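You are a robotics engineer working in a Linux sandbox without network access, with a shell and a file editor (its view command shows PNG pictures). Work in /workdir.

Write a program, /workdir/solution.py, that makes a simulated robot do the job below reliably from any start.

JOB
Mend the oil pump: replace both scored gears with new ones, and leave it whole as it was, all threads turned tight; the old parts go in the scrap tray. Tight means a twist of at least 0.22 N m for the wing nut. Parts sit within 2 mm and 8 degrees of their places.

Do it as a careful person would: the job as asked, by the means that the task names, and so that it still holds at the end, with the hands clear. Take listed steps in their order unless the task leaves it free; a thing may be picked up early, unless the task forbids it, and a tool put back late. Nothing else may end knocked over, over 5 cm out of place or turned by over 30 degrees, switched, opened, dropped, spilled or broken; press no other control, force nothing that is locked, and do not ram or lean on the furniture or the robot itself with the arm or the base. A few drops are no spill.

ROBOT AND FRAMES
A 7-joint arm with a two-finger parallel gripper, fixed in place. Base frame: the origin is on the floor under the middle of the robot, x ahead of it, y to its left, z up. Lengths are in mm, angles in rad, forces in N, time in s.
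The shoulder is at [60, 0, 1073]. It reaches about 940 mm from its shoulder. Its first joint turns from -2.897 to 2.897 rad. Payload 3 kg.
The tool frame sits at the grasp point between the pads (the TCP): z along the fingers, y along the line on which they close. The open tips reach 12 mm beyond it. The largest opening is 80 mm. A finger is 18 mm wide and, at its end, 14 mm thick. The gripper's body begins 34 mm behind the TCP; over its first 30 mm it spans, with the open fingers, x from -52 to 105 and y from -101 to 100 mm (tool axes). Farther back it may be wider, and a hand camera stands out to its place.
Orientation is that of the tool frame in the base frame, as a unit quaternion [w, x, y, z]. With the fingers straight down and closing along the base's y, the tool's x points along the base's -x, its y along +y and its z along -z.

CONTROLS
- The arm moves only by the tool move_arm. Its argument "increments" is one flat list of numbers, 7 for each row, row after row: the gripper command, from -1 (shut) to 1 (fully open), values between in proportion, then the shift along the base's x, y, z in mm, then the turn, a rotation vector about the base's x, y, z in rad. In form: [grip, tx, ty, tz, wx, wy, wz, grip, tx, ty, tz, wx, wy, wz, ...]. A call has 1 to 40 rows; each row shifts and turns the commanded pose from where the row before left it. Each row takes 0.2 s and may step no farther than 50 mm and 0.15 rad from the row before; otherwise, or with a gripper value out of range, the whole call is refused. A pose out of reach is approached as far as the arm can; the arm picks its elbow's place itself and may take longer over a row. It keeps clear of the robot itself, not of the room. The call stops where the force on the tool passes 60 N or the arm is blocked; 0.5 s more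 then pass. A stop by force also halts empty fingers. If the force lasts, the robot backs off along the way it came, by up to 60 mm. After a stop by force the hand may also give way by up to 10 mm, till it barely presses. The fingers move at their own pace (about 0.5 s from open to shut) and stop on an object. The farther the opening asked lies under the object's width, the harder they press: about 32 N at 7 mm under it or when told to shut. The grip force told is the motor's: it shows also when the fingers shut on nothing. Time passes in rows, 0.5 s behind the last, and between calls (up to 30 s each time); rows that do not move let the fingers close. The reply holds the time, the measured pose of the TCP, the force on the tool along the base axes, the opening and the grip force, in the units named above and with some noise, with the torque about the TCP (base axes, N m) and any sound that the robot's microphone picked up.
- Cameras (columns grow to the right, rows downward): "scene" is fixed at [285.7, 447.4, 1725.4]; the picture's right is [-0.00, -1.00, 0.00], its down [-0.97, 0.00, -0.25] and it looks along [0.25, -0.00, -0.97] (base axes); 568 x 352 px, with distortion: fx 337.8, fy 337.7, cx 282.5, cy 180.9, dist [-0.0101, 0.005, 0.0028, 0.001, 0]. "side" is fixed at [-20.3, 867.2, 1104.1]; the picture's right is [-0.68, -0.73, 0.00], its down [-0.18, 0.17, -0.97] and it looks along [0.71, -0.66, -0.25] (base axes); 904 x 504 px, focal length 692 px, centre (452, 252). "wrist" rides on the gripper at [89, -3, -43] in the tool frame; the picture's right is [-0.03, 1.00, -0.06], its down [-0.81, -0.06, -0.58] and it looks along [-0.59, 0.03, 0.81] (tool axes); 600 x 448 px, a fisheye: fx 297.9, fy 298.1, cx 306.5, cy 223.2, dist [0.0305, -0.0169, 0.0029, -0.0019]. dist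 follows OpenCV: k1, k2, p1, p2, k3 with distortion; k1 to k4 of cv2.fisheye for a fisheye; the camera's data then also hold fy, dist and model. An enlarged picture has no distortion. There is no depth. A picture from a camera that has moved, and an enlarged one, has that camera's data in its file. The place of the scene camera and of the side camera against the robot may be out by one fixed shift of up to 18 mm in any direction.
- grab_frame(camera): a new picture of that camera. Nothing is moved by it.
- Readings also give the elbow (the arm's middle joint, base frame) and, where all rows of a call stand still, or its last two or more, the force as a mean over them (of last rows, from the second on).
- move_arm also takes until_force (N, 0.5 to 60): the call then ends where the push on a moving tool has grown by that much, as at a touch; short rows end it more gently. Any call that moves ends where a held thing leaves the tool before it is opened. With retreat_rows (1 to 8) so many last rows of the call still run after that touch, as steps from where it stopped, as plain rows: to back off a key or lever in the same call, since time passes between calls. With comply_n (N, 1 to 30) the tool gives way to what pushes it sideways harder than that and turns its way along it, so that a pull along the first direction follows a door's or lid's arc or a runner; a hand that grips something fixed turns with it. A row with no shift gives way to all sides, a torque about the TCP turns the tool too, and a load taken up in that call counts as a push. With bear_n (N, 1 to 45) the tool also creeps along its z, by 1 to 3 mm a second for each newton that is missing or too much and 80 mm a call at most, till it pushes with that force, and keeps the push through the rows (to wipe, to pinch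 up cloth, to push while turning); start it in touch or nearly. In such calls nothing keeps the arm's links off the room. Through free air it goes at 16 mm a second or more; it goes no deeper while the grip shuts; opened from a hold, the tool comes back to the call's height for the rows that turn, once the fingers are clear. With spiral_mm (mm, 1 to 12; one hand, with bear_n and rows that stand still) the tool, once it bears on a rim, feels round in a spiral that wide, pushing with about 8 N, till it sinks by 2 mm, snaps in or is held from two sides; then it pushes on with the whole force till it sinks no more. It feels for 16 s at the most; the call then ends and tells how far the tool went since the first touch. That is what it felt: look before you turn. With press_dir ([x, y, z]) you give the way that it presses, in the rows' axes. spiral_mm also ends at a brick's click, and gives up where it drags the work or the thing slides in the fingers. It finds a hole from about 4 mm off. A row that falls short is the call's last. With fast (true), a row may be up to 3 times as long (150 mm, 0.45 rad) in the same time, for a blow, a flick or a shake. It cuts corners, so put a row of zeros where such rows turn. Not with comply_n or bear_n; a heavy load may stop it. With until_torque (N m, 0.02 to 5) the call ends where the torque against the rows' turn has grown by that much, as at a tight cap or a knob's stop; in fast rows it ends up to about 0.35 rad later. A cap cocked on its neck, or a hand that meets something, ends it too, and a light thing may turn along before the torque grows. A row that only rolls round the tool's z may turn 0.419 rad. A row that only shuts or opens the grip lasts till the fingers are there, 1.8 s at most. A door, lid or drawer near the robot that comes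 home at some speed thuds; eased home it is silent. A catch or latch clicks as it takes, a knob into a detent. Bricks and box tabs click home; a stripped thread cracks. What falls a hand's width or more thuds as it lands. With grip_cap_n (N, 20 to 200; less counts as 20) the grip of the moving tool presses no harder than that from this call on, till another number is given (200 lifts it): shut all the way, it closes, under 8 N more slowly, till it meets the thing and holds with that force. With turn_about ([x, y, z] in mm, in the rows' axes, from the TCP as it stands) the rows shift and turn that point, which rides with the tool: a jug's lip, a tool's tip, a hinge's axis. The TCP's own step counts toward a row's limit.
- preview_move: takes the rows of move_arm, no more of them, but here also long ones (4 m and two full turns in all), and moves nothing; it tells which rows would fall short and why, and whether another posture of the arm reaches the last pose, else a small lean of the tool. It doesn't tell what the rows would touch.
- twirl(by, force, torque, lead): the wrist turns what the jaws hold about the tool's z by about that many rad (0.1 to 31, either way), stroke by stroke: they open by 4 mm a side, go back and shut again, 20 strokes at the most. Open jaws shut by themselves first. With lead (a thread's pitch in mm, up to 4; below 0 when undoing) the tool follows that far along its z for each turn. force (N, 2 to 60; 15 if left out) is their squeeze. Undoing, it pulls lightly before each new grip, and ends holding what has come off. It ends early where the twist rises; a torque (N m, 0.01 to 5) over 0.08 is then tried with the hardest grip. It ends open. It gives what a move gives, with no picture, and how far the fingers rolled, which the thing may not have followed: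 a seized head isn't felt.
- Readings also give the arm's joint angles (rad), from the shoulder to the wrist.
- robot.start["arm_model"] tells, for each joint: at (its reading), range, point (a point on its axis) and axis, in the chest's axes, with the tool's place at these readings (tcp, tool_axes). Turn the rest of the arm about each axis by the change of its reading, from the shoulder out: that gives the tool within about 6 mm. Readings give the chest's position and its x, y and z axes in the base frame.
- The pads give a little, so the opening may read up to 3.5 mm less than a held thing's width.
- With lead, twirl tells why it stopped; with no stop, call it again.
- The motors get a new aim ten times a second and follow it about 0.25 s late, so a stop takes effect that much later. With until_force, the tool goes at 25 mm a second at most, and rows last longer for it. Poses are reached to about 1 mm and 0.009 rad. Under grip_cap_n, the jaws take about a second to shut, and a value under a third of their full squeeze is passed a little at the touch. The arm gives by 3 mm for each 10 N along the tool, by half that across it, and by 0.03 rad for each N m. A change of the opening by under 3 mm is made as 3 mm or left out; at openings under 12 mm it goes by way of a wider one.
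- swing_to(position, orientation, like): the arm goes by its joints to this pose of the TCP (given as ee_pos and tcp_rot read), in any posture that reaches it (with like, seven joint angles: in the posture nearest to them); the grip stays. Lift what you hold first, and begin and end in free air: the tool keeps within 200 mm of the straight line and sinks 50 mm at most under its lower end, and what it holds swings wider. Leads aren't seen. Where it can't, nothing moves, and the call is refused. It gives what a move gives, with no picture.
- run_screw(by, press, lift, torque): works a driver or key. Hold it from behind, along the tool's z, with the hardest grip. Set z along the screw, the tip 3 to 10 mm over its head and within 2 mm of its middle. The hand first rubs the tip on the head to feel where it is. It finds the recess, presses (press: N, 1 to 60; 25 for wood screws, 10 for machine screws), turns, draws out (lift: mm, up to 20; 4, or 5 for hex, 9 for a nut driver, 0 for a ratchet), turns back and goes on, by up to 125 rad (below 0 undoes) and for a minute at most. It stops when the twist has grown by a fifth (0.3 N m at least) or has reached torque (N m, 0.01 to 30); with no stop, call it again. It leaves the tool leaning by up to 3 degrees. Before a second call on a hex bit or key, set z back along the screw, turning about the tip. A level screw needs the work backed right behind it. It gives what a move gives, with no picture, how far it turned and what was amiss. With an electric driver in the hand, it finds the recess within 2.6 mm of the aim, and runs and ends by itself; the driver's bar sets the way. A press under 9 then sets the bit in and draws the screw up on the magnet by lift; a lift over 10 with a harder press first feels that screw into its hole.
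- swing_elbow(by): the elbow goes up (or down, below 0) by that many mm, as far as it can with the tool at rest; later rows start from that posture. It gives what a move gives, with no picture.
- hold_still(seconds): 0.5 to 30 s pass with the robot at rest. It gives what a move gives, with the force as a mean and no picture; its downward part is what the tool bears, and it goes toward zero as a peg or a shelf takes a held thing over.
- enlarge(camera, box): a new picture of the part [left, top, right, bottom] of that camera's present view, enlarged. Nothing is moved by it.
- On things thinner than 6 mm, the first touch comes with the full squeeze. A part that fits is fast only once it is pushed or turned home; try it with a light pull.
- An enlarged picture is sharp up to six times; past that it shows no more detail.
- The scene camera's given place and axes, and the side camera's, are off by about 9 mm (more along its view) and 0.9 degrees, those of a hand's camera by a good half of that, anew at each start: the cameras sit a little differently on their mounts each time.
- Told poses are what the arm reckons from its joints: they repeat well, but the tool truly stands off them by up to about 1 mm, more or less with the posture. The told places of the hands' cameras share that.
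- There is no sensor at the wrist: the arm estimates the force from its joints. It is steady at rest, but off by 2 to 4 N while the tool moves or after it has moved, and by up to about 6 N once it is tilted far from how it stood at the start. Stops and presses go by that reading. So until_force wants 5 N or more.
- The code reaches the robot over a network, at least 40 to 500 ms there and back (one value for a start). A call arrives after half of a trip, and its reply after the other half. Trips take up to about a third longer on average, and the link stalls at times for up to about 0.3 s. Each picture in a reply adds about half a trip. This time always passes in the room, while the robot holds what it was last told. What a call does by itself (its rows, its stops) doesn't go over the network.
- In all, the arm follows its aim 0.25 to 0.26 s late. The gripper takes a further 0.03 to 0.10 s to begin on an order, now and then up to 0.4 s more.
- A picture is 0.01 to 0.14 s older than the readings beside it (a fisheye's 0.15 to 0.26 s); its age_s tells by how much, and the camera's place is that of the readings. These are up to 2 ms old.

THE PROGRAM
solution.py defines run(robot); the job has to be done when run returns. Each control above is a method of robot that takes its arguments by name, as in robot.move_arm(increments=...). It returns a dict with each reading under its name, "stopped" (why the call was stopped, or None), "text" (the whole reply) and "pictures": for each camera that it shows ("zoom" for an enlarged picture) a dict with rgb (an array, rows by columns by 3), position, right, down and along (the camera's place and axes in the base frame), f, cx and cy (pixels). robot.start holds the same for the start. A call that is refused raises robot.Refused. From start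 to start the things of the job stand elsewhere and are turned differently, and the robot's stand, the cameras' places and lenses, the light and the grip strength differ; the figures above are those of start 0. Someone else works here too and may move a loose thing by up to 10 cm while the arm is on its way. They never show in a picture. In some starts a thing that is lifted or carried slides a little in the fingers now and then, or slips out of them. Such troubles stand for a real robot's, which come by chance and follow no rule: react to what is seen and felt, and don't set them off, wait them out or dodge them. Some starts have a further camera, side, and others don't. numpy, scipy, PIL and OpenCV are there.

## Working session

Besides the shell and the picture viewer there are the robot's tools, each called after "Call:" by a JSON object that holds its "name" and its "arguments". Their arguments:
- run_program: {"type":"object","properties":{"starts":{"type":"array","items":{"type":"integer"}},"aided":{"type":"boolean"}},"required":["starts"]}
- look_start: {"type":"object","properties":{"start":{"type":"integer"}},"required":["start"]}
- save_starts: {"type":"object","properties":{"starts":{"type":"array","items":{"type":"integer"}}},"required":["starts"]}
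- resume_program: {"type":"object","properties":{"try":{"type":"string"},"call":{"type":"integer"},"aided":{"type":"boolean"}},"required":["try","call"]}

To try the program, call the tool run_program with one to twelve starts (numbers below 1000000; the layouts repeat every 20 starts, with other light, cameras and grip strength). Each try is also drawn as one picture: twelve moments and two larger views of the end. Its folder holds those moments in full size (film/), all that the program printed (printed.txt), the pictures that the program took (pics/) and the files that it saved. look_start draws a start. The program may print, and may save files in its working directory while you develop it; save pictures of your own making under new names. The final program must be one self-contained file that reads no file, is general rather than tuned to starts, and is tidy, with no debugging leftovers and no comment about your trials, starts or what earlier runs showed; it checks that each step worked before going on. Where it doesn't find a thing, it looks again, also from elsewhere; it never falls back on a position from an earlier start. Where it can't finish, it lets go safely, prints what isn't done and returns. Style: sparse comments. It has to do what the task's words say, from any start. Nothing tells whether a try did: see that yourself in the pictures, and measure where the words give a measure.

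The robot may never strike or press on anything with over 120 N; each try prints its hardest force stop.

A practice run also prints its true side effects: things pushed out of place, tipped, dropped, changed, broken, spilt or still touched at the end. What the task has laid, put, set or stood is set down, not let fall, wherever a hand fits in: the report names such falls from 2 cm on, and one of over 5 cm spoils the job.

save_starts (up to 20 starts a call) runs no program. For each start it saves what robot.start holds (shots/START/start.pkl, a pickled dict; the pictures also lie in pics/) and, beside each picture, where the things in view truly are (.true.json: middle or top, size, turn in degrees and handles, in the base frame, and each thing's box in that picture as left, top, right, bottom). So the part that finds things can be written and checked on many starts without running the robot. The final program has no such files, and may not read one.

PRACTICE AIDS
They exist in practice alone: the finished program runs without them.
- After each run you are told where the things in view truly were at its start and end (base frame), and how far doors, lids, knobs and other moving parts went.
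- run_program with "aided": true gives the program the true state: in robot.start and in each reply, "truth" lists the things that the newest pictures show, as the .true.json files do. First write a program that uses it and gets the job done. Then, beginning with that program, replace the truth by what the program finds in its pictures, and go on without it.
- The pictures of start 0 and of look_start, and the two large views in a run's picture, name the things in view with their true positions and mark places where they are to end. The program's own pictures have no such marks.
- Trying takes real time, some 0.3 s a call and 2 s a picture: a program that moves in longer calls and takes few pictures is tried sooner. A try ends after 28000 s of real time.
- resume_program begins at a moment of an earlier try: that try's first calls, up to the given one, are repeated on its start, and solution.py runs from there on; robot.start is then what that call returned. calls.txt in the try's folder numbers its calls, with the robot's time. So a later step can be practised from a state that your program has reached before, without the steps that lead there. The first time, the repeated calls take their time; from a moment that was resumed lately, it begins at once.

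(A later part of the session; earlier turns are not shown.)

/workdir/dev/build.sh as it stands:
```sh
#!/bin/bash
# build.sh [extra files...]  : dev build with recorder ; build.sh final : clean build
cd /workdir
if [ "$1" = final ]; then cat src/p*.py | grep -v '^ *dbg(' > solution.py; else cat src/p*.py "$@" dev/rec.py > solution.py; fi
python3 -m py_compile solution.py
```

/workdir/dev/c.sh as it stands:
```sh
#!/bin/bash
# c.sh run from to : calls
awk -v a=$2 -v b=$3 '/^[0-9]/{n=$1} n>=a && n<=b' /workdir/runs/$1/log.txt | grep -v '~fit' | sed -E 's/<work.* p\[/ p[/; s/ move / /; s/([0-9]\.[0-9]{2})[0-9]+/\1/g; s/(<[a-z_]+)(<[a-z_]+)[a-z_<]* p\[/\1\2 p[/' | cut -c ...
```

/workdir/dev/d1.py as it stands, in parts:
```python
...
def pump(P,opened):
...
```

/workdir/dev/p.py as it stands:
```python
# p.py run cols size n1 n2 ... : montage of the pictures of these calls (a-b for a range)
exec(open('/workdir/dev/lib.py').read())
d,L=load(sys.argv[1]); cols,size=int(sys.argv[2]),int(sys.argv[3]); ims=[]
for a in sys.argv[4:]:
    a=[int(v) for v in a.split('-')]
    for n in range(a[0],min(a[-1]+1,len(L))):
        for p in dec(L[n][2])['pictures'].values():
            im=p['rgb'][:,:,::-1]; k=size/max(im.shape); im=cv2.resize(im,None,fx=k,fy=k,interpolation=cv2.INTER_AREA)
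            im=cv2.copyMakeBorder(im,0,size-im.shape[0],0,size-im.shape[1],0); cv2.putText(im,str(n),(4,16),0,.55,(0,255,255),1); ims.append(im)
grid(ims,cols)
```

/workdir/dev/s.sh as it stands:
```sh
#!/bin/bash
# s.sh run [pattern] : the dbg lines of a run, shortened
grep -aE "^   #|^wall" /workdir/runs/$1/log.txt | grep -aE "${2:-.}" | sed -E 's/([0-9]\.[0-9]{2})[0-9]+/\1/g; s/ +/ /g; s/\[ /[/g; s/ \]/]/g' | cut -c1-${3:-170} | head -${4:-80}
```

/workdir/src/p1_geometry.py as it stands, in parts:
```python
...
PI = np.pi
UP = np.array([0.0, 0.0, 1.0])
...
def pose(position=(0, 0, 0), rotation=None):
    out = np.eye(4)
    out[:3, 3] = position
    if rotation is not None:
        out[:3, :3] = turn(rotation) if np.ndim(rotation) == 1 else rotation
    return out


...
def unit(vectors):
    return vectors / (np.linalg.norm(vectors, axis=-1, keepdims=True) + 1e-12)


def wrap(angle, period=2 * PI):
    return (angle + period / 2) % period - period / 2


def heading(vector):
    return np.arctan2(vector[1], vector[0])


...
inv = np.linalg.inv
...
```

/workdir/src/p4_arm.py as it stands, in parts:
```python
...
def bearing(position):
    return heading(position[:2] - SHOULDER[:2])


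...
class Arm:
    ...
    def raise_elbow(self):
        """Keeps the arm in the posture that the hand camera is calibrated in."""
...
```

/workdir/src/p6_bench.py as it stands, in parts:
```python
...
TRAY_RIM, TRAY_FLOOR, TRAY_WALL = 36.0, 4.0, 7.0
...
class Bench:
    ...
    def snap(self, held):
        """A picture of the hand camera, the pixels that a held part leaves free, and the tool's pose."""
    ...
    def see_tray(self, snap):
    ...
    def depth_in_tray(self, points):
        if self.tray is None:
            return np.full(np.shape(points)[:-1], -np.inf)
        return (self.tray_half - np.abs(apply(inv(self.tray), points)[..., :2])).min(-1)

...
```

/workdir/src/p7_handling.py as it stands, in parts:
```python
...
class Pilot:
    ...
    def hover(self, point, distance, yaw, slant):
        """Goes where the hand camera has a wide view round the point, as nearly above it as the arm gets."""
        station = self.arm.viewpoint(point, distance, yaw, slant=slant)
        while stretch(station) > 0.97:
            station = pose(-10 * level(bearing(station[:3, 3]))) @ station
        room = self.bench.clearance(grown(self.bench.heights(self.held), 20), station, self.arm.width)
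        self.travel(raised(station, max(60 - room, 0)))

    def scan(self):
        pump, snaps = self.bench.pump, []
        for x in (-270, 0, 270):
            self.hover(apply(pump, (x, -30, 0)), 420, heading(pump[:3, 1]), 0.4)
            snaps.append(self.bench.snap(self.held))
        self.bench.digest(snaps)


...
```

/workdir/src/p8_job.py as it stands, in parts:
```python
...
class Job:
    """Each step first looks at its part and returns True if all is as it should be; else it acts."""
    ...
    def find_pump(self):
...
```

Call:
{"name": "run_program", "arguments": {"starts": [306,308,309,310,312,314,316,318,320,321,323,334]}}

```text
start 306: the program ran to its end; ended at 2097 s after 1192 calls; force stops 0; side effects: none; picture: runs/025_start306/film.png
truly, at the start (base frame, mm): new gear middle [459.0, 216.0, 770.0], turned 66.0 degrees; new gear middle [415.0, 483.0, 770.0], turned 88.0 degrees; pump cover middle [517.0, 352.0, 815.0], turned -47.0 degrees; wing nut middle [455.0, 361.0, 821.0], turned 141.0 degrees; wing nut middle [522.0, 289.0, 821.0], turned 42.0 degrees; wing nut middle [546.0, 380.0, 822.0], turned -130.0 degrees; scrap tray top [731.0, 147.0, 744.0], turned -53.0 degrees
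truly, at the end (base frame, mm): new gear middle [525.0, 335.0, 798.0], turned 79.0 degrees; new gear middle [500.0, 361.0, 798.0], turned 61.0 degrees; pump cover middle [518.0, 353.0, 815.0], turned -46.0 degrees; wing nut middle [455.0, 361.0, 820.0], turned -42.0 degrees; wing nut middle [522.0, 289.0, 820.0], turned -59.0 degrees; wing nut middle [546.0, 380.0, 820.0], turned -45.0 degrees; scored gear middle [703.0, 153.0, 774.0], turned -96.0 degrees; scored gear middle [764.0, 131.0, 774.0], turned -66.0 degrees; scrap tray top [731.0, 147.0, 744.0], turned -53.0 degrees; scrap tray middle [731.0, 147.0, 757.0], turned -53.0 degrees
Setback: the wing nut slipped out of the fingers.
The pump is mended.

start 308: the program ran to its end; ended at 1776 s after 1042 calls; force stops 0; side effects: op idler worn was dropped, not set down; picture: runs/025_start308/film.png
truly, at the start (base frame, mm): new gear middle [310.0, 771.0, 766.0], turned -110.0 degrees; new gear middle [392.0, 413.0, 766.0], turned 56.0 degrees; pump cover middle [527.0, 418.0, 810.0], turned -43.0 degrees; wing nut middle [465.0, 423.0, 815.0], turned -43.0 degrees; wing nut middle [536.0, 356.0, 817.0], turned -11.0 degrees; wing nut middle [554.0, 447.0, 816.0], turned 17.0 degrees; scrap tray top [733.0, 239.0, 739.0], turned -60.0 degrees
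truly, at the end (base frame, mm): new gear middle [510.0, 425.0, 793.0], turned -115.0 degrees; new gear middle [536.0, 401.0, 793.0], turned 119.0 degrees; pump cover middle [527.0, 418.0, 810.0], turned -43.0 degrees; wing nut middle [465.0, 423.0, 815.0], turned -37.0 degrees; wing nut middle [536.0, 356.0, 815.0], turned -36.0 degrees; wing nut middle [554.0, 447.0, 815.0], turned -36.0 degrees; scored gear middle [738.0, 175.0, 765.0], turned 152.0 degrees; scored gear middle [748.0, 286.0, 759.0], turned 56.0 degrees; scrap tray top [736.0, 239.0, 739.0], turned -61.0 degrees; scrap tray middle [736.0, 239.0, 752.0], turned -61.0 degrees; leaflet middle [585.0, 641.0, 874.0], turned -45.0 degrees
Setback: the scored gear slipped out of the fingers.
Setback: the wing nut is no longer where it was.
The pump is mended.

start 309: the program ran to its end; ended at 1556 s after 1010 calls; force stops 0; side effects: none; picture: runs/025_start309/film.png
truly, at the start (base frame, mm): new gear middle [411.0, 650.0, 762.0], turned 175.0 degrees; new gear middle [568.0, 492.0, 762.0], turned 22.0 degrees; pump cover middle [519.0, 356.0, 805.0], turned -49.0 degrees; wing nut middle [459.0, 367.0, 809.0], turned -49.0 degrees; wing nut middle [521.0, 296.0, 812.0], turned 56.0 degrees; wing nut middle [547.0, 381.0, 809.0], turned -49.0 degrees; scored gear middle [502.0, 365.0, 788.0], turned -49.0 degrees; scored gear middle [525.0, 339.0, 788.0], turned -31.0 degrees; scrap tray top [729.0, 183.0, 737.0], turned -45.0 degrees
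truly, at the end (base frame, mm): new gear middle [502.0, 365.0, 788.0], turned 131.0 degrees; new gear middle [525.0, 339.0, 788.0], turned 77.0 degrees; pump cover middle [519.0, 357.0, 805.0], turned -49.0 degrees; wing nut middle [459.0, 367.0, 809.0], turned -33.0 degrees; wing nut middle [521.0, 296.0, 809.0], turned -53.0 degrees; wing nut middle [547.0, 381.0, 809.0], turned -51.0 degrees; scored gear middle [700.0, 200.0, 766.0], turned -74.0 degrees; scored gear middle [743.0, 155.0, 766.0], turned -51.0 degrees; scrap tray top [729.0, 183.0, 737.0], turned -45.0 degrees; scrap tray middle [729.0, 183.0, 751.0], turned -45.0 degrees
The pump is mended.

start 310: the program ran to its end; ended at 1572 s after 1024 calls; force stops 0; side effects: none; picture: runs/025_start310/film.png
truly, at the start (base frame, mm): new gear middle [294.0, 466.0, 762.0], turned -37.0 degrees; new gear middle [339.0, 374.0, 762.0], turned 142.0 degrees; pump cover middle [507.0, 390.0, 807.0], turned -40.0 degrees; wing nut middle [443.0, 392.0, 814.0], turned 83.0 degrees; wing nut middle [519.0, 328.0, 813.0], turned -46.0 degrees; wing nut middle [533.0, 421.0, 814.0], turned -179.0 degrees; scored gear middle [489.0, 397.0, 790.0], turned -40.0 degrees; scored gear middle [516.0, 373.0, 790.0], turned -22.0 degrees; scrap tray top [745.0, 220.0, 735.0], turned -38.0 degrees
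truly, at the end (base frame, mm): new gear middle [489.0, 397.0, 790.0], turned -76.0 degrees; new gear middle [517.0, 373.0, 790.0], turned -167.0 degrees; pump cover middle [507.0, 390.0, 807.0], turned -40.0 degrees; wing nut middle [443.0, 392.0, 812.0], turned -65.0 degrees; wing nut middle [519.0, 328.0, 812.0], turned -66.0 degrees; wing nut middle [533.0, 421.0, 812.0], turned -80.0 degrees; scored gear middle [711.0, 231.0, 766.0], turned -81.0 degrees; scored gear middle [764.0, 192.0, 766.0], turned -36.0 degrees; scrap tray top [745.0, 220.0, 735.0], turned -38.0 degrees; scrap tray middle [745.0, 220.0, 748.0], turned -38.0 degrees
Setback: the wing nut slipped out of the fingers.
Setback: the wing nut is no longer where it was.
The pump is mended.

start 312: the program ran to its end; ended at 1422 s after 872 calls; force stops 0; side effects: none; picture: runs/025_start312/film.png
truly, at the start (base frame, mm): new gear middle [486.0, -154.0, 763.0], turned -174.0 degrees; new gear middle [606.0, -52.0, 763.0], turned -116.0 degrees; pump cover middle [616.0, -182.0, 807.0], turned -87.0 degrees; wing nut middle [576.0, -136.0, 811.0], turned -87.0 degrees; wing nut middle [581.0, -231.0, 813.0], turned 86.0 degrees; wing nut middle [654.0, -180.0, 811.0], turned -87.0 degrees; scored gear middle [609.0, -165.0, 790.0], turned -87.0 degrees; scored gear middle [611.0, -199.0, 790.0], turned -69.0 degrees; scrap tray top [650.0, -468.0, 738.0], turned -95.0 degrees
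truly, at the end (base frame, mm): new gear middle [611.0, -200.0, 790.0], turned 147.0 degrees; new gear middle [609.0, -165.0, 790.0], turned -124.0 degrees; pump cover middle [617.0, -182.0, 807.0], turned -87.0 degrees; wing nut middle [576.0, -136.0, 811.0], turned -62.0 degrees; wing nut middle [581.0, -231.0, 811.0], turned -72.0 degrees; wing nut middle [654.0, -180.0, 811.0], turned -72.0 degrees; scored gear middle [638.0, -439.0, 768.0], turned -51.0 degrees; scored gear middle [628.0, -498.0, 768.0], turned -95.0 degrees; scrap tray top [650.0, -468.0, 738.0], turned -95.0 degrees; scrap tray middle [650.0, -468.0, 752.0], turned -95.0 degrees; leaflet middle [848.0, -302.0, 868.0], turned -84.0 degrees
Setback: the new gear is no longer where it was.
The pump is mended.

start 314: the program ran to its end; ended at 1687 s after 968 calls; force stops 0; side effects: none; picture: runs/025_start314/film.png
truly, at the start (base frame, mm): new gear middle [508.0, 477.0, 772.0], turned -65.0 degrees; new gear middle [431.0, 653.0, 772.0], turned -5.0 degrees; pump cover middle [651.0, 435.0, 814.0], turned -49.0 degrees; wing nut middle [593.0, 445.0, 820.0], turned -161.0 degrees; wing nut middle [654.0, 375.0, 820.0], turned -99.0 degrees; wing nut middle [679.0, 459.0, 818.0], turned -49.0 degrees; scored gear middle [635.0, 443.0, 798.0], turned -49.0 degrees; scored gear middle [658.0, 418.0, 798.0], turned -31.0 degrees; scrap tray top [854.0, 223.0, 747.0], turned -45.0 degrees
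truly, at the end (base frame, mm): new gear middle [658.0, 418.0, 798.0], turned 5.0 degrees; new gear middle [635.0, 443.0, 798.0], turned -49.0 degrees; pump cover middle [651.0, 435.0, 814.0], turned -49.0 degrees; wing nut middle [593.0, 445.0, 818.0], turned -21.0 degrees; wing nut middle [654.0, 375.0, 818.0], turned -66.0 degrees; wing nut middle [679.0, 459.0, 818.0], turned -60.0 degrees; scored gear middle [821.0, 232.0, 776.0], turned -5.0 degrees; scored gear middle [874.0, 203.0, 771.0], turned -15.0 degrees; scrap tray top [854.0, 223.0, 747.0], turned -45.0 degrees; scrap tray middle [854.0, 223.0, 760.0], turned -45.0 degrees
Setback: the wing nut is no longer where it was.
The pump is mended.

start 316: the program ran to its end; ended at 1316 s after 938 calls; force stops 0; side effects: none; picture: runs/025_start316/film.png
truly, at the start (base frame, mm): new gear middle [733.0, 2.0, 775.0], turned -99.0 degrees; new gear middle [499.0, -84.0, 775.0], turned -134.0 degrees; pump cover middle [613.0, -196.0, 818.0], turned -87.0 degrees; wing nut middle [573.0, -152.0, 824.0], turned 131.0 degrees; wing nut middle [578.0, -245.0, 823.0], turned -29.0 degrees; wing nut middle [650.0, -195.0, 822.0], turned -87.0 degrees; scored gear middle [605.0, -180.0, 801.0], turned -87.0 degrees; scored gear middle [607.0, -214.0, 801.0], turned -69.0 degrees; scrap tray top [650.0, -482.0, 751.0], turned -73.0 degrees
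truly, at the end (base frame, mm): new gear middle [607.0, -214.0, 801.0], turned -141.0 degrees; new gear middle [605.0, -180.0, 801.0], turned -159.0 degrees; pump cover middle [613.0, -196.0, 818.0], turned -87.0 degrees; wing nut middle [573.0, -152.0, 822.0], turned 141.0 degrees; wing nut middle [578.0, -245.0, 822.0], turned -35.0 degrees; wing nut middle [650.0, -195.0, 822.0], turned 134.0 degrees; scored gear middle [627.0, -457.0, 779.0], turned -51.0 degrees; scored gear middle [640.0, -514.0, 779.0], turned -90.0 degrees; scrap tray top [650.0, -482.0, 751.0], turned -73.0 degrees; scrap tray middle [650.0, -482.0, 764.0], turned -73.0 degrees; leaflet middle [881.0, -271.0, 875.0], turned -91.0 degrees
Setback: the new gear is no longer where it was.
The pump is mended.

start 318: the program ran to its end; ended at 1699 s after 968 calls; force stops 0; side effects: none; picture: runs/025_start318/film.png
truly, at the start (base frame, mm): new gear middle [520.0, 292.0, 767.0], turned 65.0 degrees; new gear middle [334.0, 639.0, 767.0], turned 126.0 degrees; pump cover middle [615.0, 362.0, 810.0], turned -46.0 degrees; wing nut middle [555.0, 370.0, 817.0], turned -141.0 degrees; wing nut middle [620.0, 302.0, 814.0], turned -46.0 degrees; wing nut middle [642.0, 388.0, 814.0], turned -46.0 degrees; scored gear middle [598.0, 370.0, 794.0], turned -46.0 degrees; scored gear middle [622.0, 345.0, 794.0], turned -28.0 degrees; scrap tray top [800.0, 179.0, 742.0], turned -48.0 degrees; scrap tray middle [800.0, 179.0, 757.0], turned -48.0 degrees
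truly, at the end (base frame, mm): new gear middle [622.0, 344.0, 794.0], turned 116.0 degrees; new gear middle [598.0, 369.0, 794.0], turned 98.0 degrees; pump cover middle [615.0, 361.0, 810.0], turned -46.0 degrees; wing nut middle [555.0, 370.0, 814.0], turned -79.0 degrees; wing nut middle [620.0, 302.0, 814.0], turned -95.0 degrees; wing nut middle [642.0, 388.0, 814.0], turned -85.0 degrees; scored gear middle [765.0, 197.0, 771.0], turned -111.0 degrees; scored gear middle [807.0, 150.0, 771.0], turned -35.0 degrees; scrap tray top [800.0, 179.0, 742.0], turned -48.0 degrees; scrap tray middle [800.0, 179.0, 757.0], turned -48.0 degrees; leaflet middle [724.0, 544.0, 873.0], turned -39.0 degrees
Setback: the cover slipped out of the fingers.
The pump is mended.

start 320: the program ran to its end; ended at 1465 s after 832 calls; force stops 0; side effects: none; picture: runs/025_start320/film.png
truly, at the start (base frame, mm): new gear middle [400.0, 470.0, 771.0], turned 60.0 degrees; new gear middle [568.0, 471.0, 760.0], turned -131.0 degrees; pump cover middle [619.0, 347.0, 816.0], turned -49.0 degrees; wing nut middle [557.0, 358.0, 821.0], turned -49.0 degrees; wing nut middle [622.0, 283.0, 821.0], turned 151.0 degrees; wing nut middle [649.0, 373.0, 822.0], turned 23.0 degrees; scored gear middle [602.0, 356.0, 798.0], turned -49.0 degrees; scored gear middle [626.0, 328.0, 798.0], turned -31.0 degrees; scrap tray top [810.0, 146.0, 744.0], turned -65.0 degrees
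truly, at the end (base frame, mm): new gear middle [626.0, 329.0, 798.0], turned 77.0 degrees; new gear middle [602.0, 356.0, 798.0], turned -49.0 degrees; pump cover middle [620.0, 347.0, 816.0], turned -49.0 degrees; wing nut middle [557.0, 358.0, 821.0], turned -157.0 degrees; wing nut middle [622.0, 283.0, 821.0], turned -164.0 degrees; wing nut middle [649.0, 373.0, 821.0], turned -166.0 degrees; scored gear middle [785.0, 165.0, 775.0], turned -96.0 degrees; scored gear middle [812.0, 108.0, 775.0], turned -36.0 degrees; scrap tray top [810.0, 146.0, 744.0], turned -65.0 degrees; scrap tray middle [810.0, 146.0, 758.0], turned -65.0 degrees
The pump is mended.

start 321: the program ran to its end; ended at 717 s after 457 calls; force stops 0; side effects: none; picture: runs/025_start321/film.png
truly, at the start (base frame, mm): new gear middle [640.0, 444.0, 771.0], turned 7.0 degrees; new gear middle [554.0, 393.0, 771.0], turned 90.0 degrees; pump cover middle [737.0, 338.0, 815.0], turned -50.0 degrees; wing nut middle [675.0, 351.0, 820.0], turned -50.0 degrees; wing nut middle [738.0, 276.0, 821.0], turned 69.0 degrees; wing nut middle [767.0, 364.0, 820.0], turned -50.0 degrees; scored gear middle [720.0, 348.0, 798.0], turned -50.0 degrees; scored gear middle [743.0, 320.0, 798.0], turned -32.0 degrees; scrap tray top [925.0, 131.0, 744.0], turned -59.0 degrees
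truly, at the end (base frame, mm): new gear middle [618.0, 426.0, 766.0], turned 6.0 degrees; new gear middle [554.0, 393.0, 771.0], turned 90.0 degrees; pump cover middle [709.0, 460.0, 752.0], turned 72.0 degrees; wing nut middle [559.0, 307.0, 750.0], turned 45.0 degrees; wing nut middle [711.0, 160.0, 750.0], turned 30.0 degrees; wing nut middle [635.0, 188.0, 750.0], turned 30.0 degrees; scored gear middle [720.0, 348.0, 798.0], turned -50.0 degrees; scored gear middle [743.0, 320.0, 798.0], turned -32.0 degrees; scrap tray top [925.0, 131.0, 744.0], turned -59.0 degrees; leaflet middle [903.0, 506.0, 879.0], turned -55.0 degrees; scrap tray middle [925.0, 131.0, 757.0], turned -59.0 degrees
Setback: the cover slipped out of the fingers.
Setback: the fingers did not close on the cover as they should.
Setback: the cover is no longer where it was.
Setback: the fingers did not close on the cover as they should.
Setback: the fingers did not close on the cover as they should.
Setback: the cover is no longer where it was.
Setback: the fingers did not close on the cover as they should.
Stopped: the fingers did not close on the cover as they should. Not done: take off the cover; put scored gear 1 in the scrap tray; put scored gear 2 in the scrap tray; fit new gear 1; fit new gear 2; put the cover back; fit and tighten wing nut 1; fit and tighten wing nut 2; fit and tighten wing nut 3; see that scored gear 1 is still in the tray; see that scored gear 2 is still in the tray.

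start 323: the program ran to its end; ended at 1463 s after 888 calls; force stops 0; side effects: none; picture: runs/025_start323/film.png
truly, at the start (base frame, mm): new gear middle [433.0, 607.0, 776.0], turned 62.0 degrees; new gear middle [629.0, 562.0, 776.0], turned -4.0 degrees; pump cover middle [667.0, 415.0, 819.0], turned -42.0 degrees; wing nut middle [607.0, 419.0, 825.0], turned -16.0 degrees; wing nut middle [677.0, 356.0, 823.0], turned -42.0 degrees; wing nut middle [693.0, 443.0, 824.0], turned -42.0 degrees; scored gear middle [650.0, 422.0, 803.0], turned -42.0 degrees; scrap tray top [881.0, 225.0, 752.0], turned -44.0 degrees
truly, at the end (base frame, mm): new gear middle [650.0, 422.0, 803.0], turned 29.0 degrees; new gear middle [676.0, 399.0, 803.0], turned 48.0 degrees; pump cover middle [668.0, 415.0, 819.0], turned -42.0 degrees; wing nut middle [607.0, 419.0, 823.0], turned -33.0 degrees; wing nut middle [677.0, 356.0, 823.0], turned -36.0 degrees; wing nut middle [693.0, 443.0, 823.0], turned -42.0 degrees; scored gear middle [866.0, 230.0, 776.0], turned -119.0 degrees; scored gear middle [918.0, 207.0, 776.0], turned 105.0 degrees; scrap tray top [881.0, 225.0, 752.0], turned -44.0 degrees; scrap tray middle [881.0, 225.0, 766.0], turned -44.0 degrees; leaflet middle [918.0, 536.0, 878.0], turned -41.0 degrees
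The pump is mended.

start 334: the program ran to its end; ended at 1431 s after 910 calls; force stops 0; side effects: none; picture: runs/025_start334/film.png
truly, at the start (base frame, mm): new gear middle [507.0, 478.0, 772.0], turned -65.0 degrees; new gear middle [431.0, 653.0, 772.0], turned -5.0 degrees; pump cover middle [651.0, 435.0, 814.0], turned -48.0 degrees; wing nut middle [592.0, 445.0, 820.0], turned -160.0 degrees; wing nut middle [654.0, 375.0, 820.0], turned -98.0 degrees; wing nut middle [679.0, 460.0, 818.0], turned -48.0 degrees; scored gear middle [635.0, 443.0, 798.0], turned -48.0 degrees; scored gear middle [657.0, 418.0, 798.0], turned -30.0 degrees; scrap tray top [854.0, 223.0, 747.0], turned -45.0 degrees
truly, at the end (base frame, mm): new gear middle [658.0, 418.0, 798.0], turned 5.0 degrees; new gear middle [635.0, 443.0, 798.0], turned -49.0 degrees; pump cover middle [651.0, 435.0, 814.0], turned -48.0 degrees; wing nut middle [592.0, 445.0, 818.0], turned -63.0 degrees; wing nut middle [654.0, 375.0, 818.0], turned -50.0 degrees; wing nut middle [679.0, 460.0, 818.0], turned -52.0 degrees; scored gear middle [823.0, 232.0, 776.0], turned 0.0 degrees; scored gear middle [875.0, 201.0, 771.0], turned -15.0 degrees; scrap tray top [854.0, 223.0, 747.0], turned -45.0 degrees; scrap tray middle [854.0, 223.0, 760.0], turned -45.0 degrees
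The pump is mended.
```

```bash
cd /workdir; n=$(grep -a 'held thing left' runs/025_start308/log.txt | head -1 | cut -d' ' -f1); dev/c.sh 025_start308 $((n-5)) $((n)) 200; echo; n=$(grep -a 'held thing left' runs/025_start321/log.txt | head -1 | cut -d' ' -f1); dev/c.sh 025_start321 $((n-1)) $((n)) 200; dev/s.sh 025_start321 'cover' 110 400 | tail -32 | head -22
```

```text
451 t752 correct<reach_in<pick_up p[536.8,400.8,811.8] F[2.3,2.3,-1.1] Tz0.07 w21.6 q7 -0.27  
452 t753 correct<reach_in<pick_up p[535.8,401.6,813.1] F[1.8,1.6,-1.7] Tz-0.04 w21.6 q7 -0.27  
453 t754 correct<reach_in<pick_up p[535.5,400.6,811.9] F[2.1,1.2,-1.6] Tz-0.04 w21.6 q7 -0.27  
454 t756 grip<pick_up<scrap_gear p[535.5,400.6,812.0] F[2.4,1.4,-1.6] Tz-0.05 w11.4 q7 -0.27  
455 t758 move<shift<hold p[536.0,400.2,851.1] F[-0.4,0.8,-5.0] Tz-0.19 w11.4 q7 -0.29 {'until_force': 45} 
456 t761 travel<hover<find_tray p[735.3,242.6,892.0] F[1.5,1.5,-0.2] Tz0.06 w0.0 q7 0.04  ['stopped in row 13: the held thing left the tool; the commanded pose is now the measured one']
   # MISHAP the scored gear slipped out of the fingers 

361 t584 prev reaches<choose<laying<<lambda><carry<set_down<park<take_off_cover<atte  ['every row is in reach']
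   # laying cover 0.0 0.0 0.18 0.79
362 t587 travel<carry<set_down p[634.9,413.0,866.5] F[-1.2,-1.0,-0.1] Tz0.06 w0.0 q7 -0.98  ['stopped in row 7: the held thing left the tool; the commanded pose is now the measured one']
   # MISHAP the cover slipped out of the fingers 
 # STEP take off the cover 345
 # spot cover 0.74 [736.28 338.88 814.53] 0.3 [0.]
 # confirm cover 0.69 [0.02 -0.12 63.33] 0.1 0.1 [0.]
 # grasp cover 0.0 0.0 1.81 0.92
 # laying cover 0.0 0.0 0.18 0.79
 # MISHAP the cover slipped out of the fingers 
 # spot cover 0.1 [626.83 421.53 861.92] 4.4 [0.]
 # spot cover 0.53 [709.87 460.92 768.63] 0.9 [0.]
 # confirm cover 0.53 [-116.58 61.44 17.62] 0.0 -58.4 [0.]
 # grasp cover 0.0 0.0 0.62 0.98
 # MISHAP the fingers did not close on the cover as they should 
 # spot cover 0.52 [709.47 460.83 769.84] 0.2 [0.]
 # confirm cover 0.49 [-116.34 61.4 18.29] 0.5 -58.4 [0.]
 # grasp cover 2.0 0.0 -0.94 0.98
 # MISHAP the cover is no longer where it was 
 # spot cover 0.52 [709.62 460.81 768.88] 0.5 [0.01]
 # confirm cover 0.52 [-116.61 61.47 17.3] 0.3 -58.4 [0.]
 # grasp cover 2.0 0.0 2.20 0.98
 # MISHAP the fingers did not close on the cover as they should 
 # spot cover 0.53 [709.36 460.53 769.54] 0.2 [0.]
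 # confirm cover 0.49 [-116.31 61.32 17.66] 0.3 -58.3 [0.]
 # grasp cover 0.0 0.0 0.62 0.98
```

```bash
cd /workdir && grep -a 'held thing left' runs/0{15,16,17,24,25}_*/log.txt | sed -E 's/runs\/(...)_start([0-9]+)\/log.txt:/\2 /; s/ F\[.*(row [0-9]+).*/ \1/' | cut -c1-150; grep -a -E 'enla' runs/025_start321/log.txt | awk '$1>365 {printf "%s ",$1}'
```

```text
113 451 t735 move travel<carry<insert<fit_gear<attempt<work p[228.5,649.8,843.7] row 4
207 213 t319 move travel<carry<set_down<park<take_off_nut<attempt<work p[650.1,190.8,766.1] row 23
207 326 t458 move travel<carry<set_down<park<take_off_nut<attempt<work p[665.7,182.1,788.0] row 6
301 790 t1180 move travel<carry<insert<fit_nut<attempt<work p[636.1,187.2,855.5] row 5
305 125 t231 move travel<carry<set_down<park<take_off_nut<attempt<work p[455.5,511.5,854.1] row 19
305 431 t743 move travel<hover<find_tray<scrap_gear<attempt<work p[614.1,486.6,896.0] row 4
305 478 t854 move move<shift<hold<pick_up<scrap_gear<attempt<work p[606.4,487.2,831.9] row 5
306 305 t695 move travel<carry<set_down<park<take_off_nut<attempt<work p[381.3,380.2,860.8] row 13
308 456 t761 move travel<hover<find_tray<scrap_gear<attempt<work p[735.3,242.6,892.0] row 13
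310 327 t530 move travel<carry<set_down<park<take_off_nut<attempt<work p[504.7,161.8,854.5] row 20
318 370 t659 move move<shift<hold<pick_up<take_off_cover<attempt<work p[610.3,357.0,850.8] row 7
321 362 t587 move travel<carry<set_down<park<take_off_cover<attempt<work p[634.9,413.0,866.5] row 7
374 377 381 390 393 397 400 403 407 417 420 424 434 437 441 444 447 451 
```

```bash
cd /workdir && python3 dev/p.py 025_start321 3 330 374 377 381
```

```text
(no output)
```

View /workdir/v/a.png

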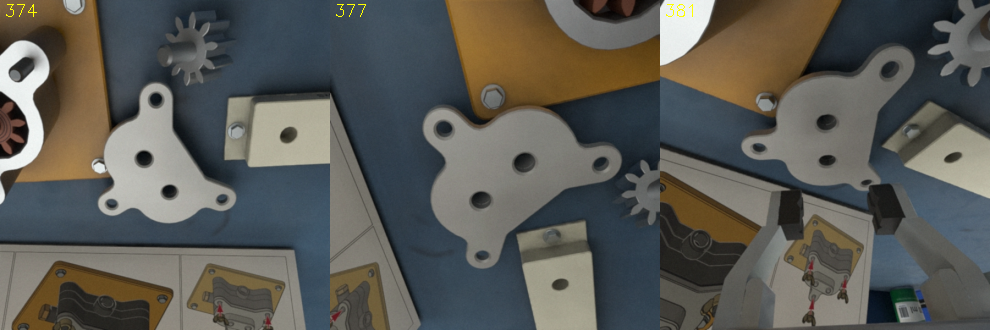

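```bash
cd /workdir && cat > dev/tray_side.py <<'E'

def run(robot):
    job = Job(robot); job.find_pump(); job.arm.raise_elbow(); job.arm.opening = 11; job.pilot.scan()
    bench, pilot = job.bench, job.pilot
    pilot.hover(bench.tray[:3, 3] + TRAY_RIM * UP, 185, bearing(bench.tray[:3, 3]), 0.45); bench.see_tray(bench.snap(None))
    ref, half = bench.tray.copy(), bench.tray_half.copy()
    gear = job.old[0]; out = [f"ref {ref[:2, 3].round()} {np.sort(2 * half).round()}"]
    for aside, distance, slant in ((125, 185, 0.45), (125, 185, 0.6), (125, 205, 0.6), (140, 205, 0.7)):
        side = unit(bench.pump[:3, 3] - ref[:3, 3])
        pilot.hover(ref[:3, 3] + TRAY_RIM * UP + aside * side, distance, heading(bench.pump[:3, 1]), slant)
        ghost = copy.copy(gear); ghost.pose = job.arm.tool @ inv(gear.kind.grasps[0].frame)
        ok = bench.see_tray(bench.snap(ghost))
        out.append(f"{ok} {(inv(bench.pump)[:2, :3] @ (bench.tray - ref)[:3, 3]).round()} {(np.sort(2 * bench.tray_half) - np.sort(2 * half)).round()} a{np.degrees(wrap(heading(bench.tray[:3, 0]) - heading(ref[:3, 0]), PI / 2)):.0f}")
        bench.tray, bench.tray_half = ref, half
        out[-1] += f" d{bench.depth_in_tray(ghost.middle):.0f} h{ghost.pose[2, 3] - bench.level:.0f}"
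    print(" | ".join(" ".join(o.replace(".", "").split()) for o in out))
E
dev/build.sh dev/tray_side.py
```

```text
(no output)
```

Call:
{"name": "run_program", "arguments": {"starts": [100,101,104,108,116,119], "aided": true}}

```text
start 100: the program ran to its end; ended at 56 s after 38 calls; force stops 0; side effects: none; picture: runs/026_start100/film.png
truly, at the start (base frame, mm): new gear middle [400.0, 470.0, 771.0], turned 60.0 degrees; new gear middle [568.0, 471.0, 759.0], turned -136.0 degrees; pump cover middle [619.0, 347.0, 816.0], turned -49.0 degrees; wing nut middle [557.0, 358.0, 821.0], turned -49.0 degrees; wing nut middle [622.0, 283.0, 821.0], turned 151.0 degrees; wing nut middle [649.0, 373.0, 822.0], turned 23.0 degrees; scored gear middle [602.0, 356.0, 798.0], turned -49.0 degrees; scored gear middle [626.0, 329.0, 798.0], turned -31.0 degrees; scrap tray top [810.0, 146.0, 744.0], turned -65.0 degrees
truly, at the end (base frame, mm): new gear middle [400.0, 470.0, 771.0], turned 60.0 degrees; new gear middle [568.0, 471.0, 759.0], turned -136.0 degrees; pump cover middle [619.0, 347.0, 816.0], turned -49.0 degrees; wing nut middle [557.0, 358.0, 821.0], turned -49.0 degrees; wing nut middle [622.0, 283.0, 821.0], turned 151.0 degrees; wing nut middle [649.0, 373.0, 822.0], turned 23.0 degrees; scored gear middle [602.0, 356.0, 798.0], turned -49.0 degrees; scored gear middle [626.0, 329.0, 798.0], turned -31.0 degrees; scrap tray top [810.0, 146.0, 744.0], turned -65.0 degrees; scrap tray middle [810.0, 146.0, 758.0], turned -65.0 degrees; leaflet middle [777.0, 571.0, 876.0], turned -68.0 degrees
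ref [810 146] [133 169] | True [-0 -0] [-2 -1] a0 d-37 h102 | True [-0 1] [-3 -1] a0 d-30 h90 | True [-0 0] [-2 -1] a0 d-27 h106 | True [-0 0] [-2 -1] a0 d-36 h94

start 101: the program ran to its end; ended at 68 s after 40 calls; force stops 0; side effects: none; picture: runs/026_start101/film.png
truly, at the start (base frame, mm): new gear middle [640.0, 444.0, 771.0], turned 7.0 degrees; new gear middle [554.0, 393.0, 771.0], turned 90.0 degrees; pump cover middle [737.0, 338.0, 815.0], turned -50.0 degrees; wing nut middle [675.0, 351.0, 820.0], turned -50.0 degrees; wing nut middle [738.0, 276.0, 821.0], turned 69.0 degrees; wing nut middle [767.0, 364.0, 820.0], turned -50.0 degrees; scored gear middle [720.0, 348.0, 798.0], turned -50.0 degrees; scored gear middle [743.0, 320.0, 798.0], turned -32.0 degrees; scrap tray top [925.0, 131.0, 744.0], turned -59.0 degrees
truly, at the end (base frame, mm): new gear middle [640.0, 444.0, 771.0], turned 7.0 degrees; new gear middle [554.0, 393.0, 771.0], turned 90.0 degrees; pump cover middle [737.0, 338.0, 815.0], turned -50.0 degrees; wing nut middle [675.0, 351.0, 820.0], turned -50.0 degrees; wing nut middle [738.0, 276.0, 821.0], turned 69.0 degrees; wing nut middle [767.0, 364.0, 820.0], turned -50.0 degrees; scored gear middle [720.0, 348.0, 798.0], turned -50.0 degrees; scored gear middle [743.0, 320.0, 798.0], turned -32.0 degrees; scrap tray top [925.0, 131.0, 744.0], turned -59.0 degrees; scrap tray middle [925.0, 131.0, 757.0], turned -59.0 degrees; leaflet middle [903.0, 506.0, 879.0], turned -55.0 degrees
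ref [922 132] [118 172] | True [1 1] [ 1 -1] a0 d-46 h115 | True [1 1] [ 1 -1] a0 d-38 h102 | True [1 1] [ 1 -1] a0 d-33 h118 | True [0 0] [-0 -1] a0 d-45 h105

start 104: the program ran to its end; ended at 76 s after 39 calls; force stops 0; side effects: none; picture: runs/026_start104/film.png
truly, at the start (base frame, mm): new gear middle [495.0, 639.0, 777.0], turned 158.0 degrees; new gear middle [417.0, 400.0, 777.0], turned 155.0 degrees; pump cover middle [574.0, 394.0, 820.0], turned -44.0 degrees; wing nut middle [514.0, 399.0, 826.0], turned -29.0 degrees; wing nut middle [582.0, 334.0, 825.0], turned -176.0 degrees; wing nut middle [601.0, 421.0, 826.0], turned 82.0 degrees; scored gear middle [557.0, 401.0, 804.0], turned -44.0 degrees; scored gear middle [582.0, 377.0, 804.0], turned -26.0 degrees; scrap tray top [770.0, 206.0, 752.0], turned -29.0 degrees
truly, at the end (base frame, mm): new gear middle [495.0, 639.0, 777.0], turned 158.0 degrees; new gear middle [417.0, 400.0, 777.0], turned 155.0 degrees; pump cover middle [574.0, 394.0, 820.0], turned -44.0 degrees; wing nut middle [514.0, 399.0, 826.0], turned -29.0 degrees; wing nut middle [582.0, 334.0, 825.0], turned -176.0 degrees; wing nut middle [601.0, 421.0, 826.0], turned 82.0 degrees; scored gear middle [557.0, 401.0, 804.0], turned -44.0 degrees; scored gear middle [582.0, 377.0, 804.0], turned -26.0 degrees; scrap tray top [770.0, 206.0, 752.0], turned -29.0 degrees; scrap tray middle [770.0, 206.0, 764.0], turned -29.0 degrees; leaflet middle [752.0, 614.0, 871.0], turned -41.0 degrees
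ref [767 205] [128 178] | True [-0 -0] [-0 -1] a-0 d-36 h110 | True [-1 -0] [-2 -2] a0 d-43 h97 | True [-1 -0] [-3 -2] a-0 d-45 h113 | True [-0 1] [-4 -2] a0 d-64 h102

start 108: the program ran to its end; ended at 61 s after 39 calls; force stops 0; side effects: none; picture: runs/026_start108/film.png
truly, at the start (base frame, mm): new gear middle [310.0, 771.0, 766.0], turned -110.0 degrees; new gear middle [392.0, 413.0, 766.0], turned 56.0 degrees; pump cover middle [527.0, 418.0, 810.0], turned -43.0 degrees; wing nut middle [465.0, 422.0, 815.0], turned -43.0 degrees; wing nut middle [536.0, 356.0, 817.0], turned -11.0 degrees; wing nut middle [554.0, 446.0, 816.0], turned 17.0 degrees; scored gear middle [510.0, 425.0, 793.0], turned -43.0 degrees; scored gear middle [536.0, 401.0, 793.0], turned -25.0 degrees; scrap tray top [733.0, 239.0, 739.0], turned -60.0 degrees; scrap tray middle [733.0, 239.0, 752.0], turned -60.0 degrees
truly, at the end (base frame, mm): new gear middle [310.0, 771.0, 766.0], turned -110.0 degrees; new gear middle [392.0, 413.0, 766.0], turned 56.0 degrees; pump cover middle [527.0, 418.0, 810.0], turned -43.0 degrees; wing nut middle [465.0, 422.0, 815.0], turned -43.0 degrees; wing nut middle [536.0, 356.0, 817.0], turned -11.0 degrees; wing nut middle [554.0, 446.0, 816.0], turned 17.0 degrees; scored gear middle [510.0, 425.0, 793.0], turned -43.0 degrees; scored gear middle [536.0, 401.0, 793.0], turned -25.0 degrees; scrap tray top [733.0, 239.0, 739.0], turned -60.0 degrees; scrap tray middle [733.0, 239.0, 752.0], turned -60.0 degrees; leaflet middle [585.0, 640.0, 874.0], turned -45.0 degrees
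ref [731 239] [119 157] | True [-1 1] [-1 -1] a0 d-45 h102 | True [-1 0] [-2 -1] a0 d-38 h88 | True [-1 0] [-2 -1] a0 d-34 h104 | True [-1 1] [-4 -1] a0 d-43 h92

start 116: the program ran to its end; ended at 58 s after 39 calls; force stops 0; side effects: none; picture: runs/026_start116/film.png
truly, at the start (base frame, mm): new gear middle [733.0, 2.0, 775.0], turned -99.0 degrees; new gear middle [499.0, -84.0, 775.0], turned -134.0 degrees; pump cover middle [613.0, -196.0, 818.0], turned -87.0 degrees; wing nut middle [573.0, -152.0, 824.0], turned 131.0 degrees; wing nut middle [578.0, -245.0, 823.0], turned -29.0 degrees; wing nut middle [650.0, -195.0, 822.0], turned -87.0 degrees; scored gear middle [605.0, -180.0, 801.0], turned -87.0 degrees; scored gear middle [607.0, -214.0, 801.0], turned -69.0 degrees; scrap tray top [650.0, -482.0, 751.0], turned -73.0 degrees
truly, at the end (base frame, mm): new gear middle [733.0, 2.0, 775.0], turned -99.0 degrees; new gear middle [499.0, -84.0, 775.0], turned -134.0 degrees; pump cover middle [613.0, -196.0, 818.0], turned -87.0 degrees; wing nut middle [573.0, -152.0, 824.0], turned 131.0 degrees; wing nut middle [578.0, -245.0, 823.0], turned -29.0 degrees; wing nut middle [650.0, -195.0, 822.0], turned -87.0 degrees; scored gear middle [605.0, -180.0, 801.0], turned -87.0 degrees; scored gear middle [607.0, -214.0, 801.0], turned -69.0 degrees; scrap tray top [650.0, -482.0, 751.0], turned -73.0 degrees; scrap tray middle [650.0, -482.0, 764.0], turned -73.0 degrees; leaflet middle [881.0, -271.0, 875.0], turned -91.0 degrees
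ref [ 650 -482] [133 169] | True [ 1 -1] [ 0 -0] a0 d-39 h103 | True [1 1] [-4 -0] a0 d-44 h89 | True [1 1] [-4 0] a0 d-47 h106 | True [1 1] [-4 -0] a0 d-66 h94

start 119: the program ran to its end; ended at 73 s after 40 calls; force stops 0; side effects: none; picture: runs/026_start119/film.png
truly, at the start (base frame, mm): new gear middle [236.0, 493.0, 765.0], turned -143.0 degrees; new gear middle [562.0, 513.0, 765.0], turned 10.0 degrees; pump cover middle [510.0, 368.0, 808.0], turned -39.0 degrees; wing nut middle [450.0, 368.0, 813.0], turned -39.0 degrees; wing nut middle [524.0, 309.0, 813.0], turned 125.0 degrees; wing nut middle [534.0, 398.0, 814.0], turned 52.0 degrees; scored gear middle [493.0, 374.0, 792.0], turned -39.0 degrees; scored gear middle [520.0, 352.0, 792.0], turned -21.0 degrees; scrap tray top [721.0, 224.0, 740.0], turned -27.0 degrees
truly, at the end (base frame, mm): new gear middle [236.0, 493.0, 765.0], turned -143.0 degrees; new gear middle [562.0, 513.0, 765.0], turned 10.0 degrees; pump cover middle [510.0, 368.0, 808.0], turned -39.0 degrees; wing nut middle [450.0, 368.0, 813.0], turned -39.0 degrees; wing nut middle [524.0, 309.0, 813.0], turned 125.0 degrees; wing nut middle [534.0, 398.0, 814.0], turned 52.0 degrees; scored gear middle [493.0, 374.0, 792.0], turned -39.0 degrees; scored gear middle [520.0, 352.0, 792.0], turned -21.0 degrees; scrap tray top [721.0, 224.0, 740.0], turned -27.0 degrees; scrap tray middle [721.0, 224.0, 754.0], turned -27.0 degrees; leaflet middle [752.0, 572.0, 877.0], turned -39.0 degrees
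ref [719 224] [124 178] | True [-0 1] [-0 -2] a0 d-37 h100 | True [0 2] [-3 -1] a1 d-42 h87 | True [0 1] [-3 -2] a0 d-44 h103 | True [1 2] [-3 -1] a1 d-62 h91
```

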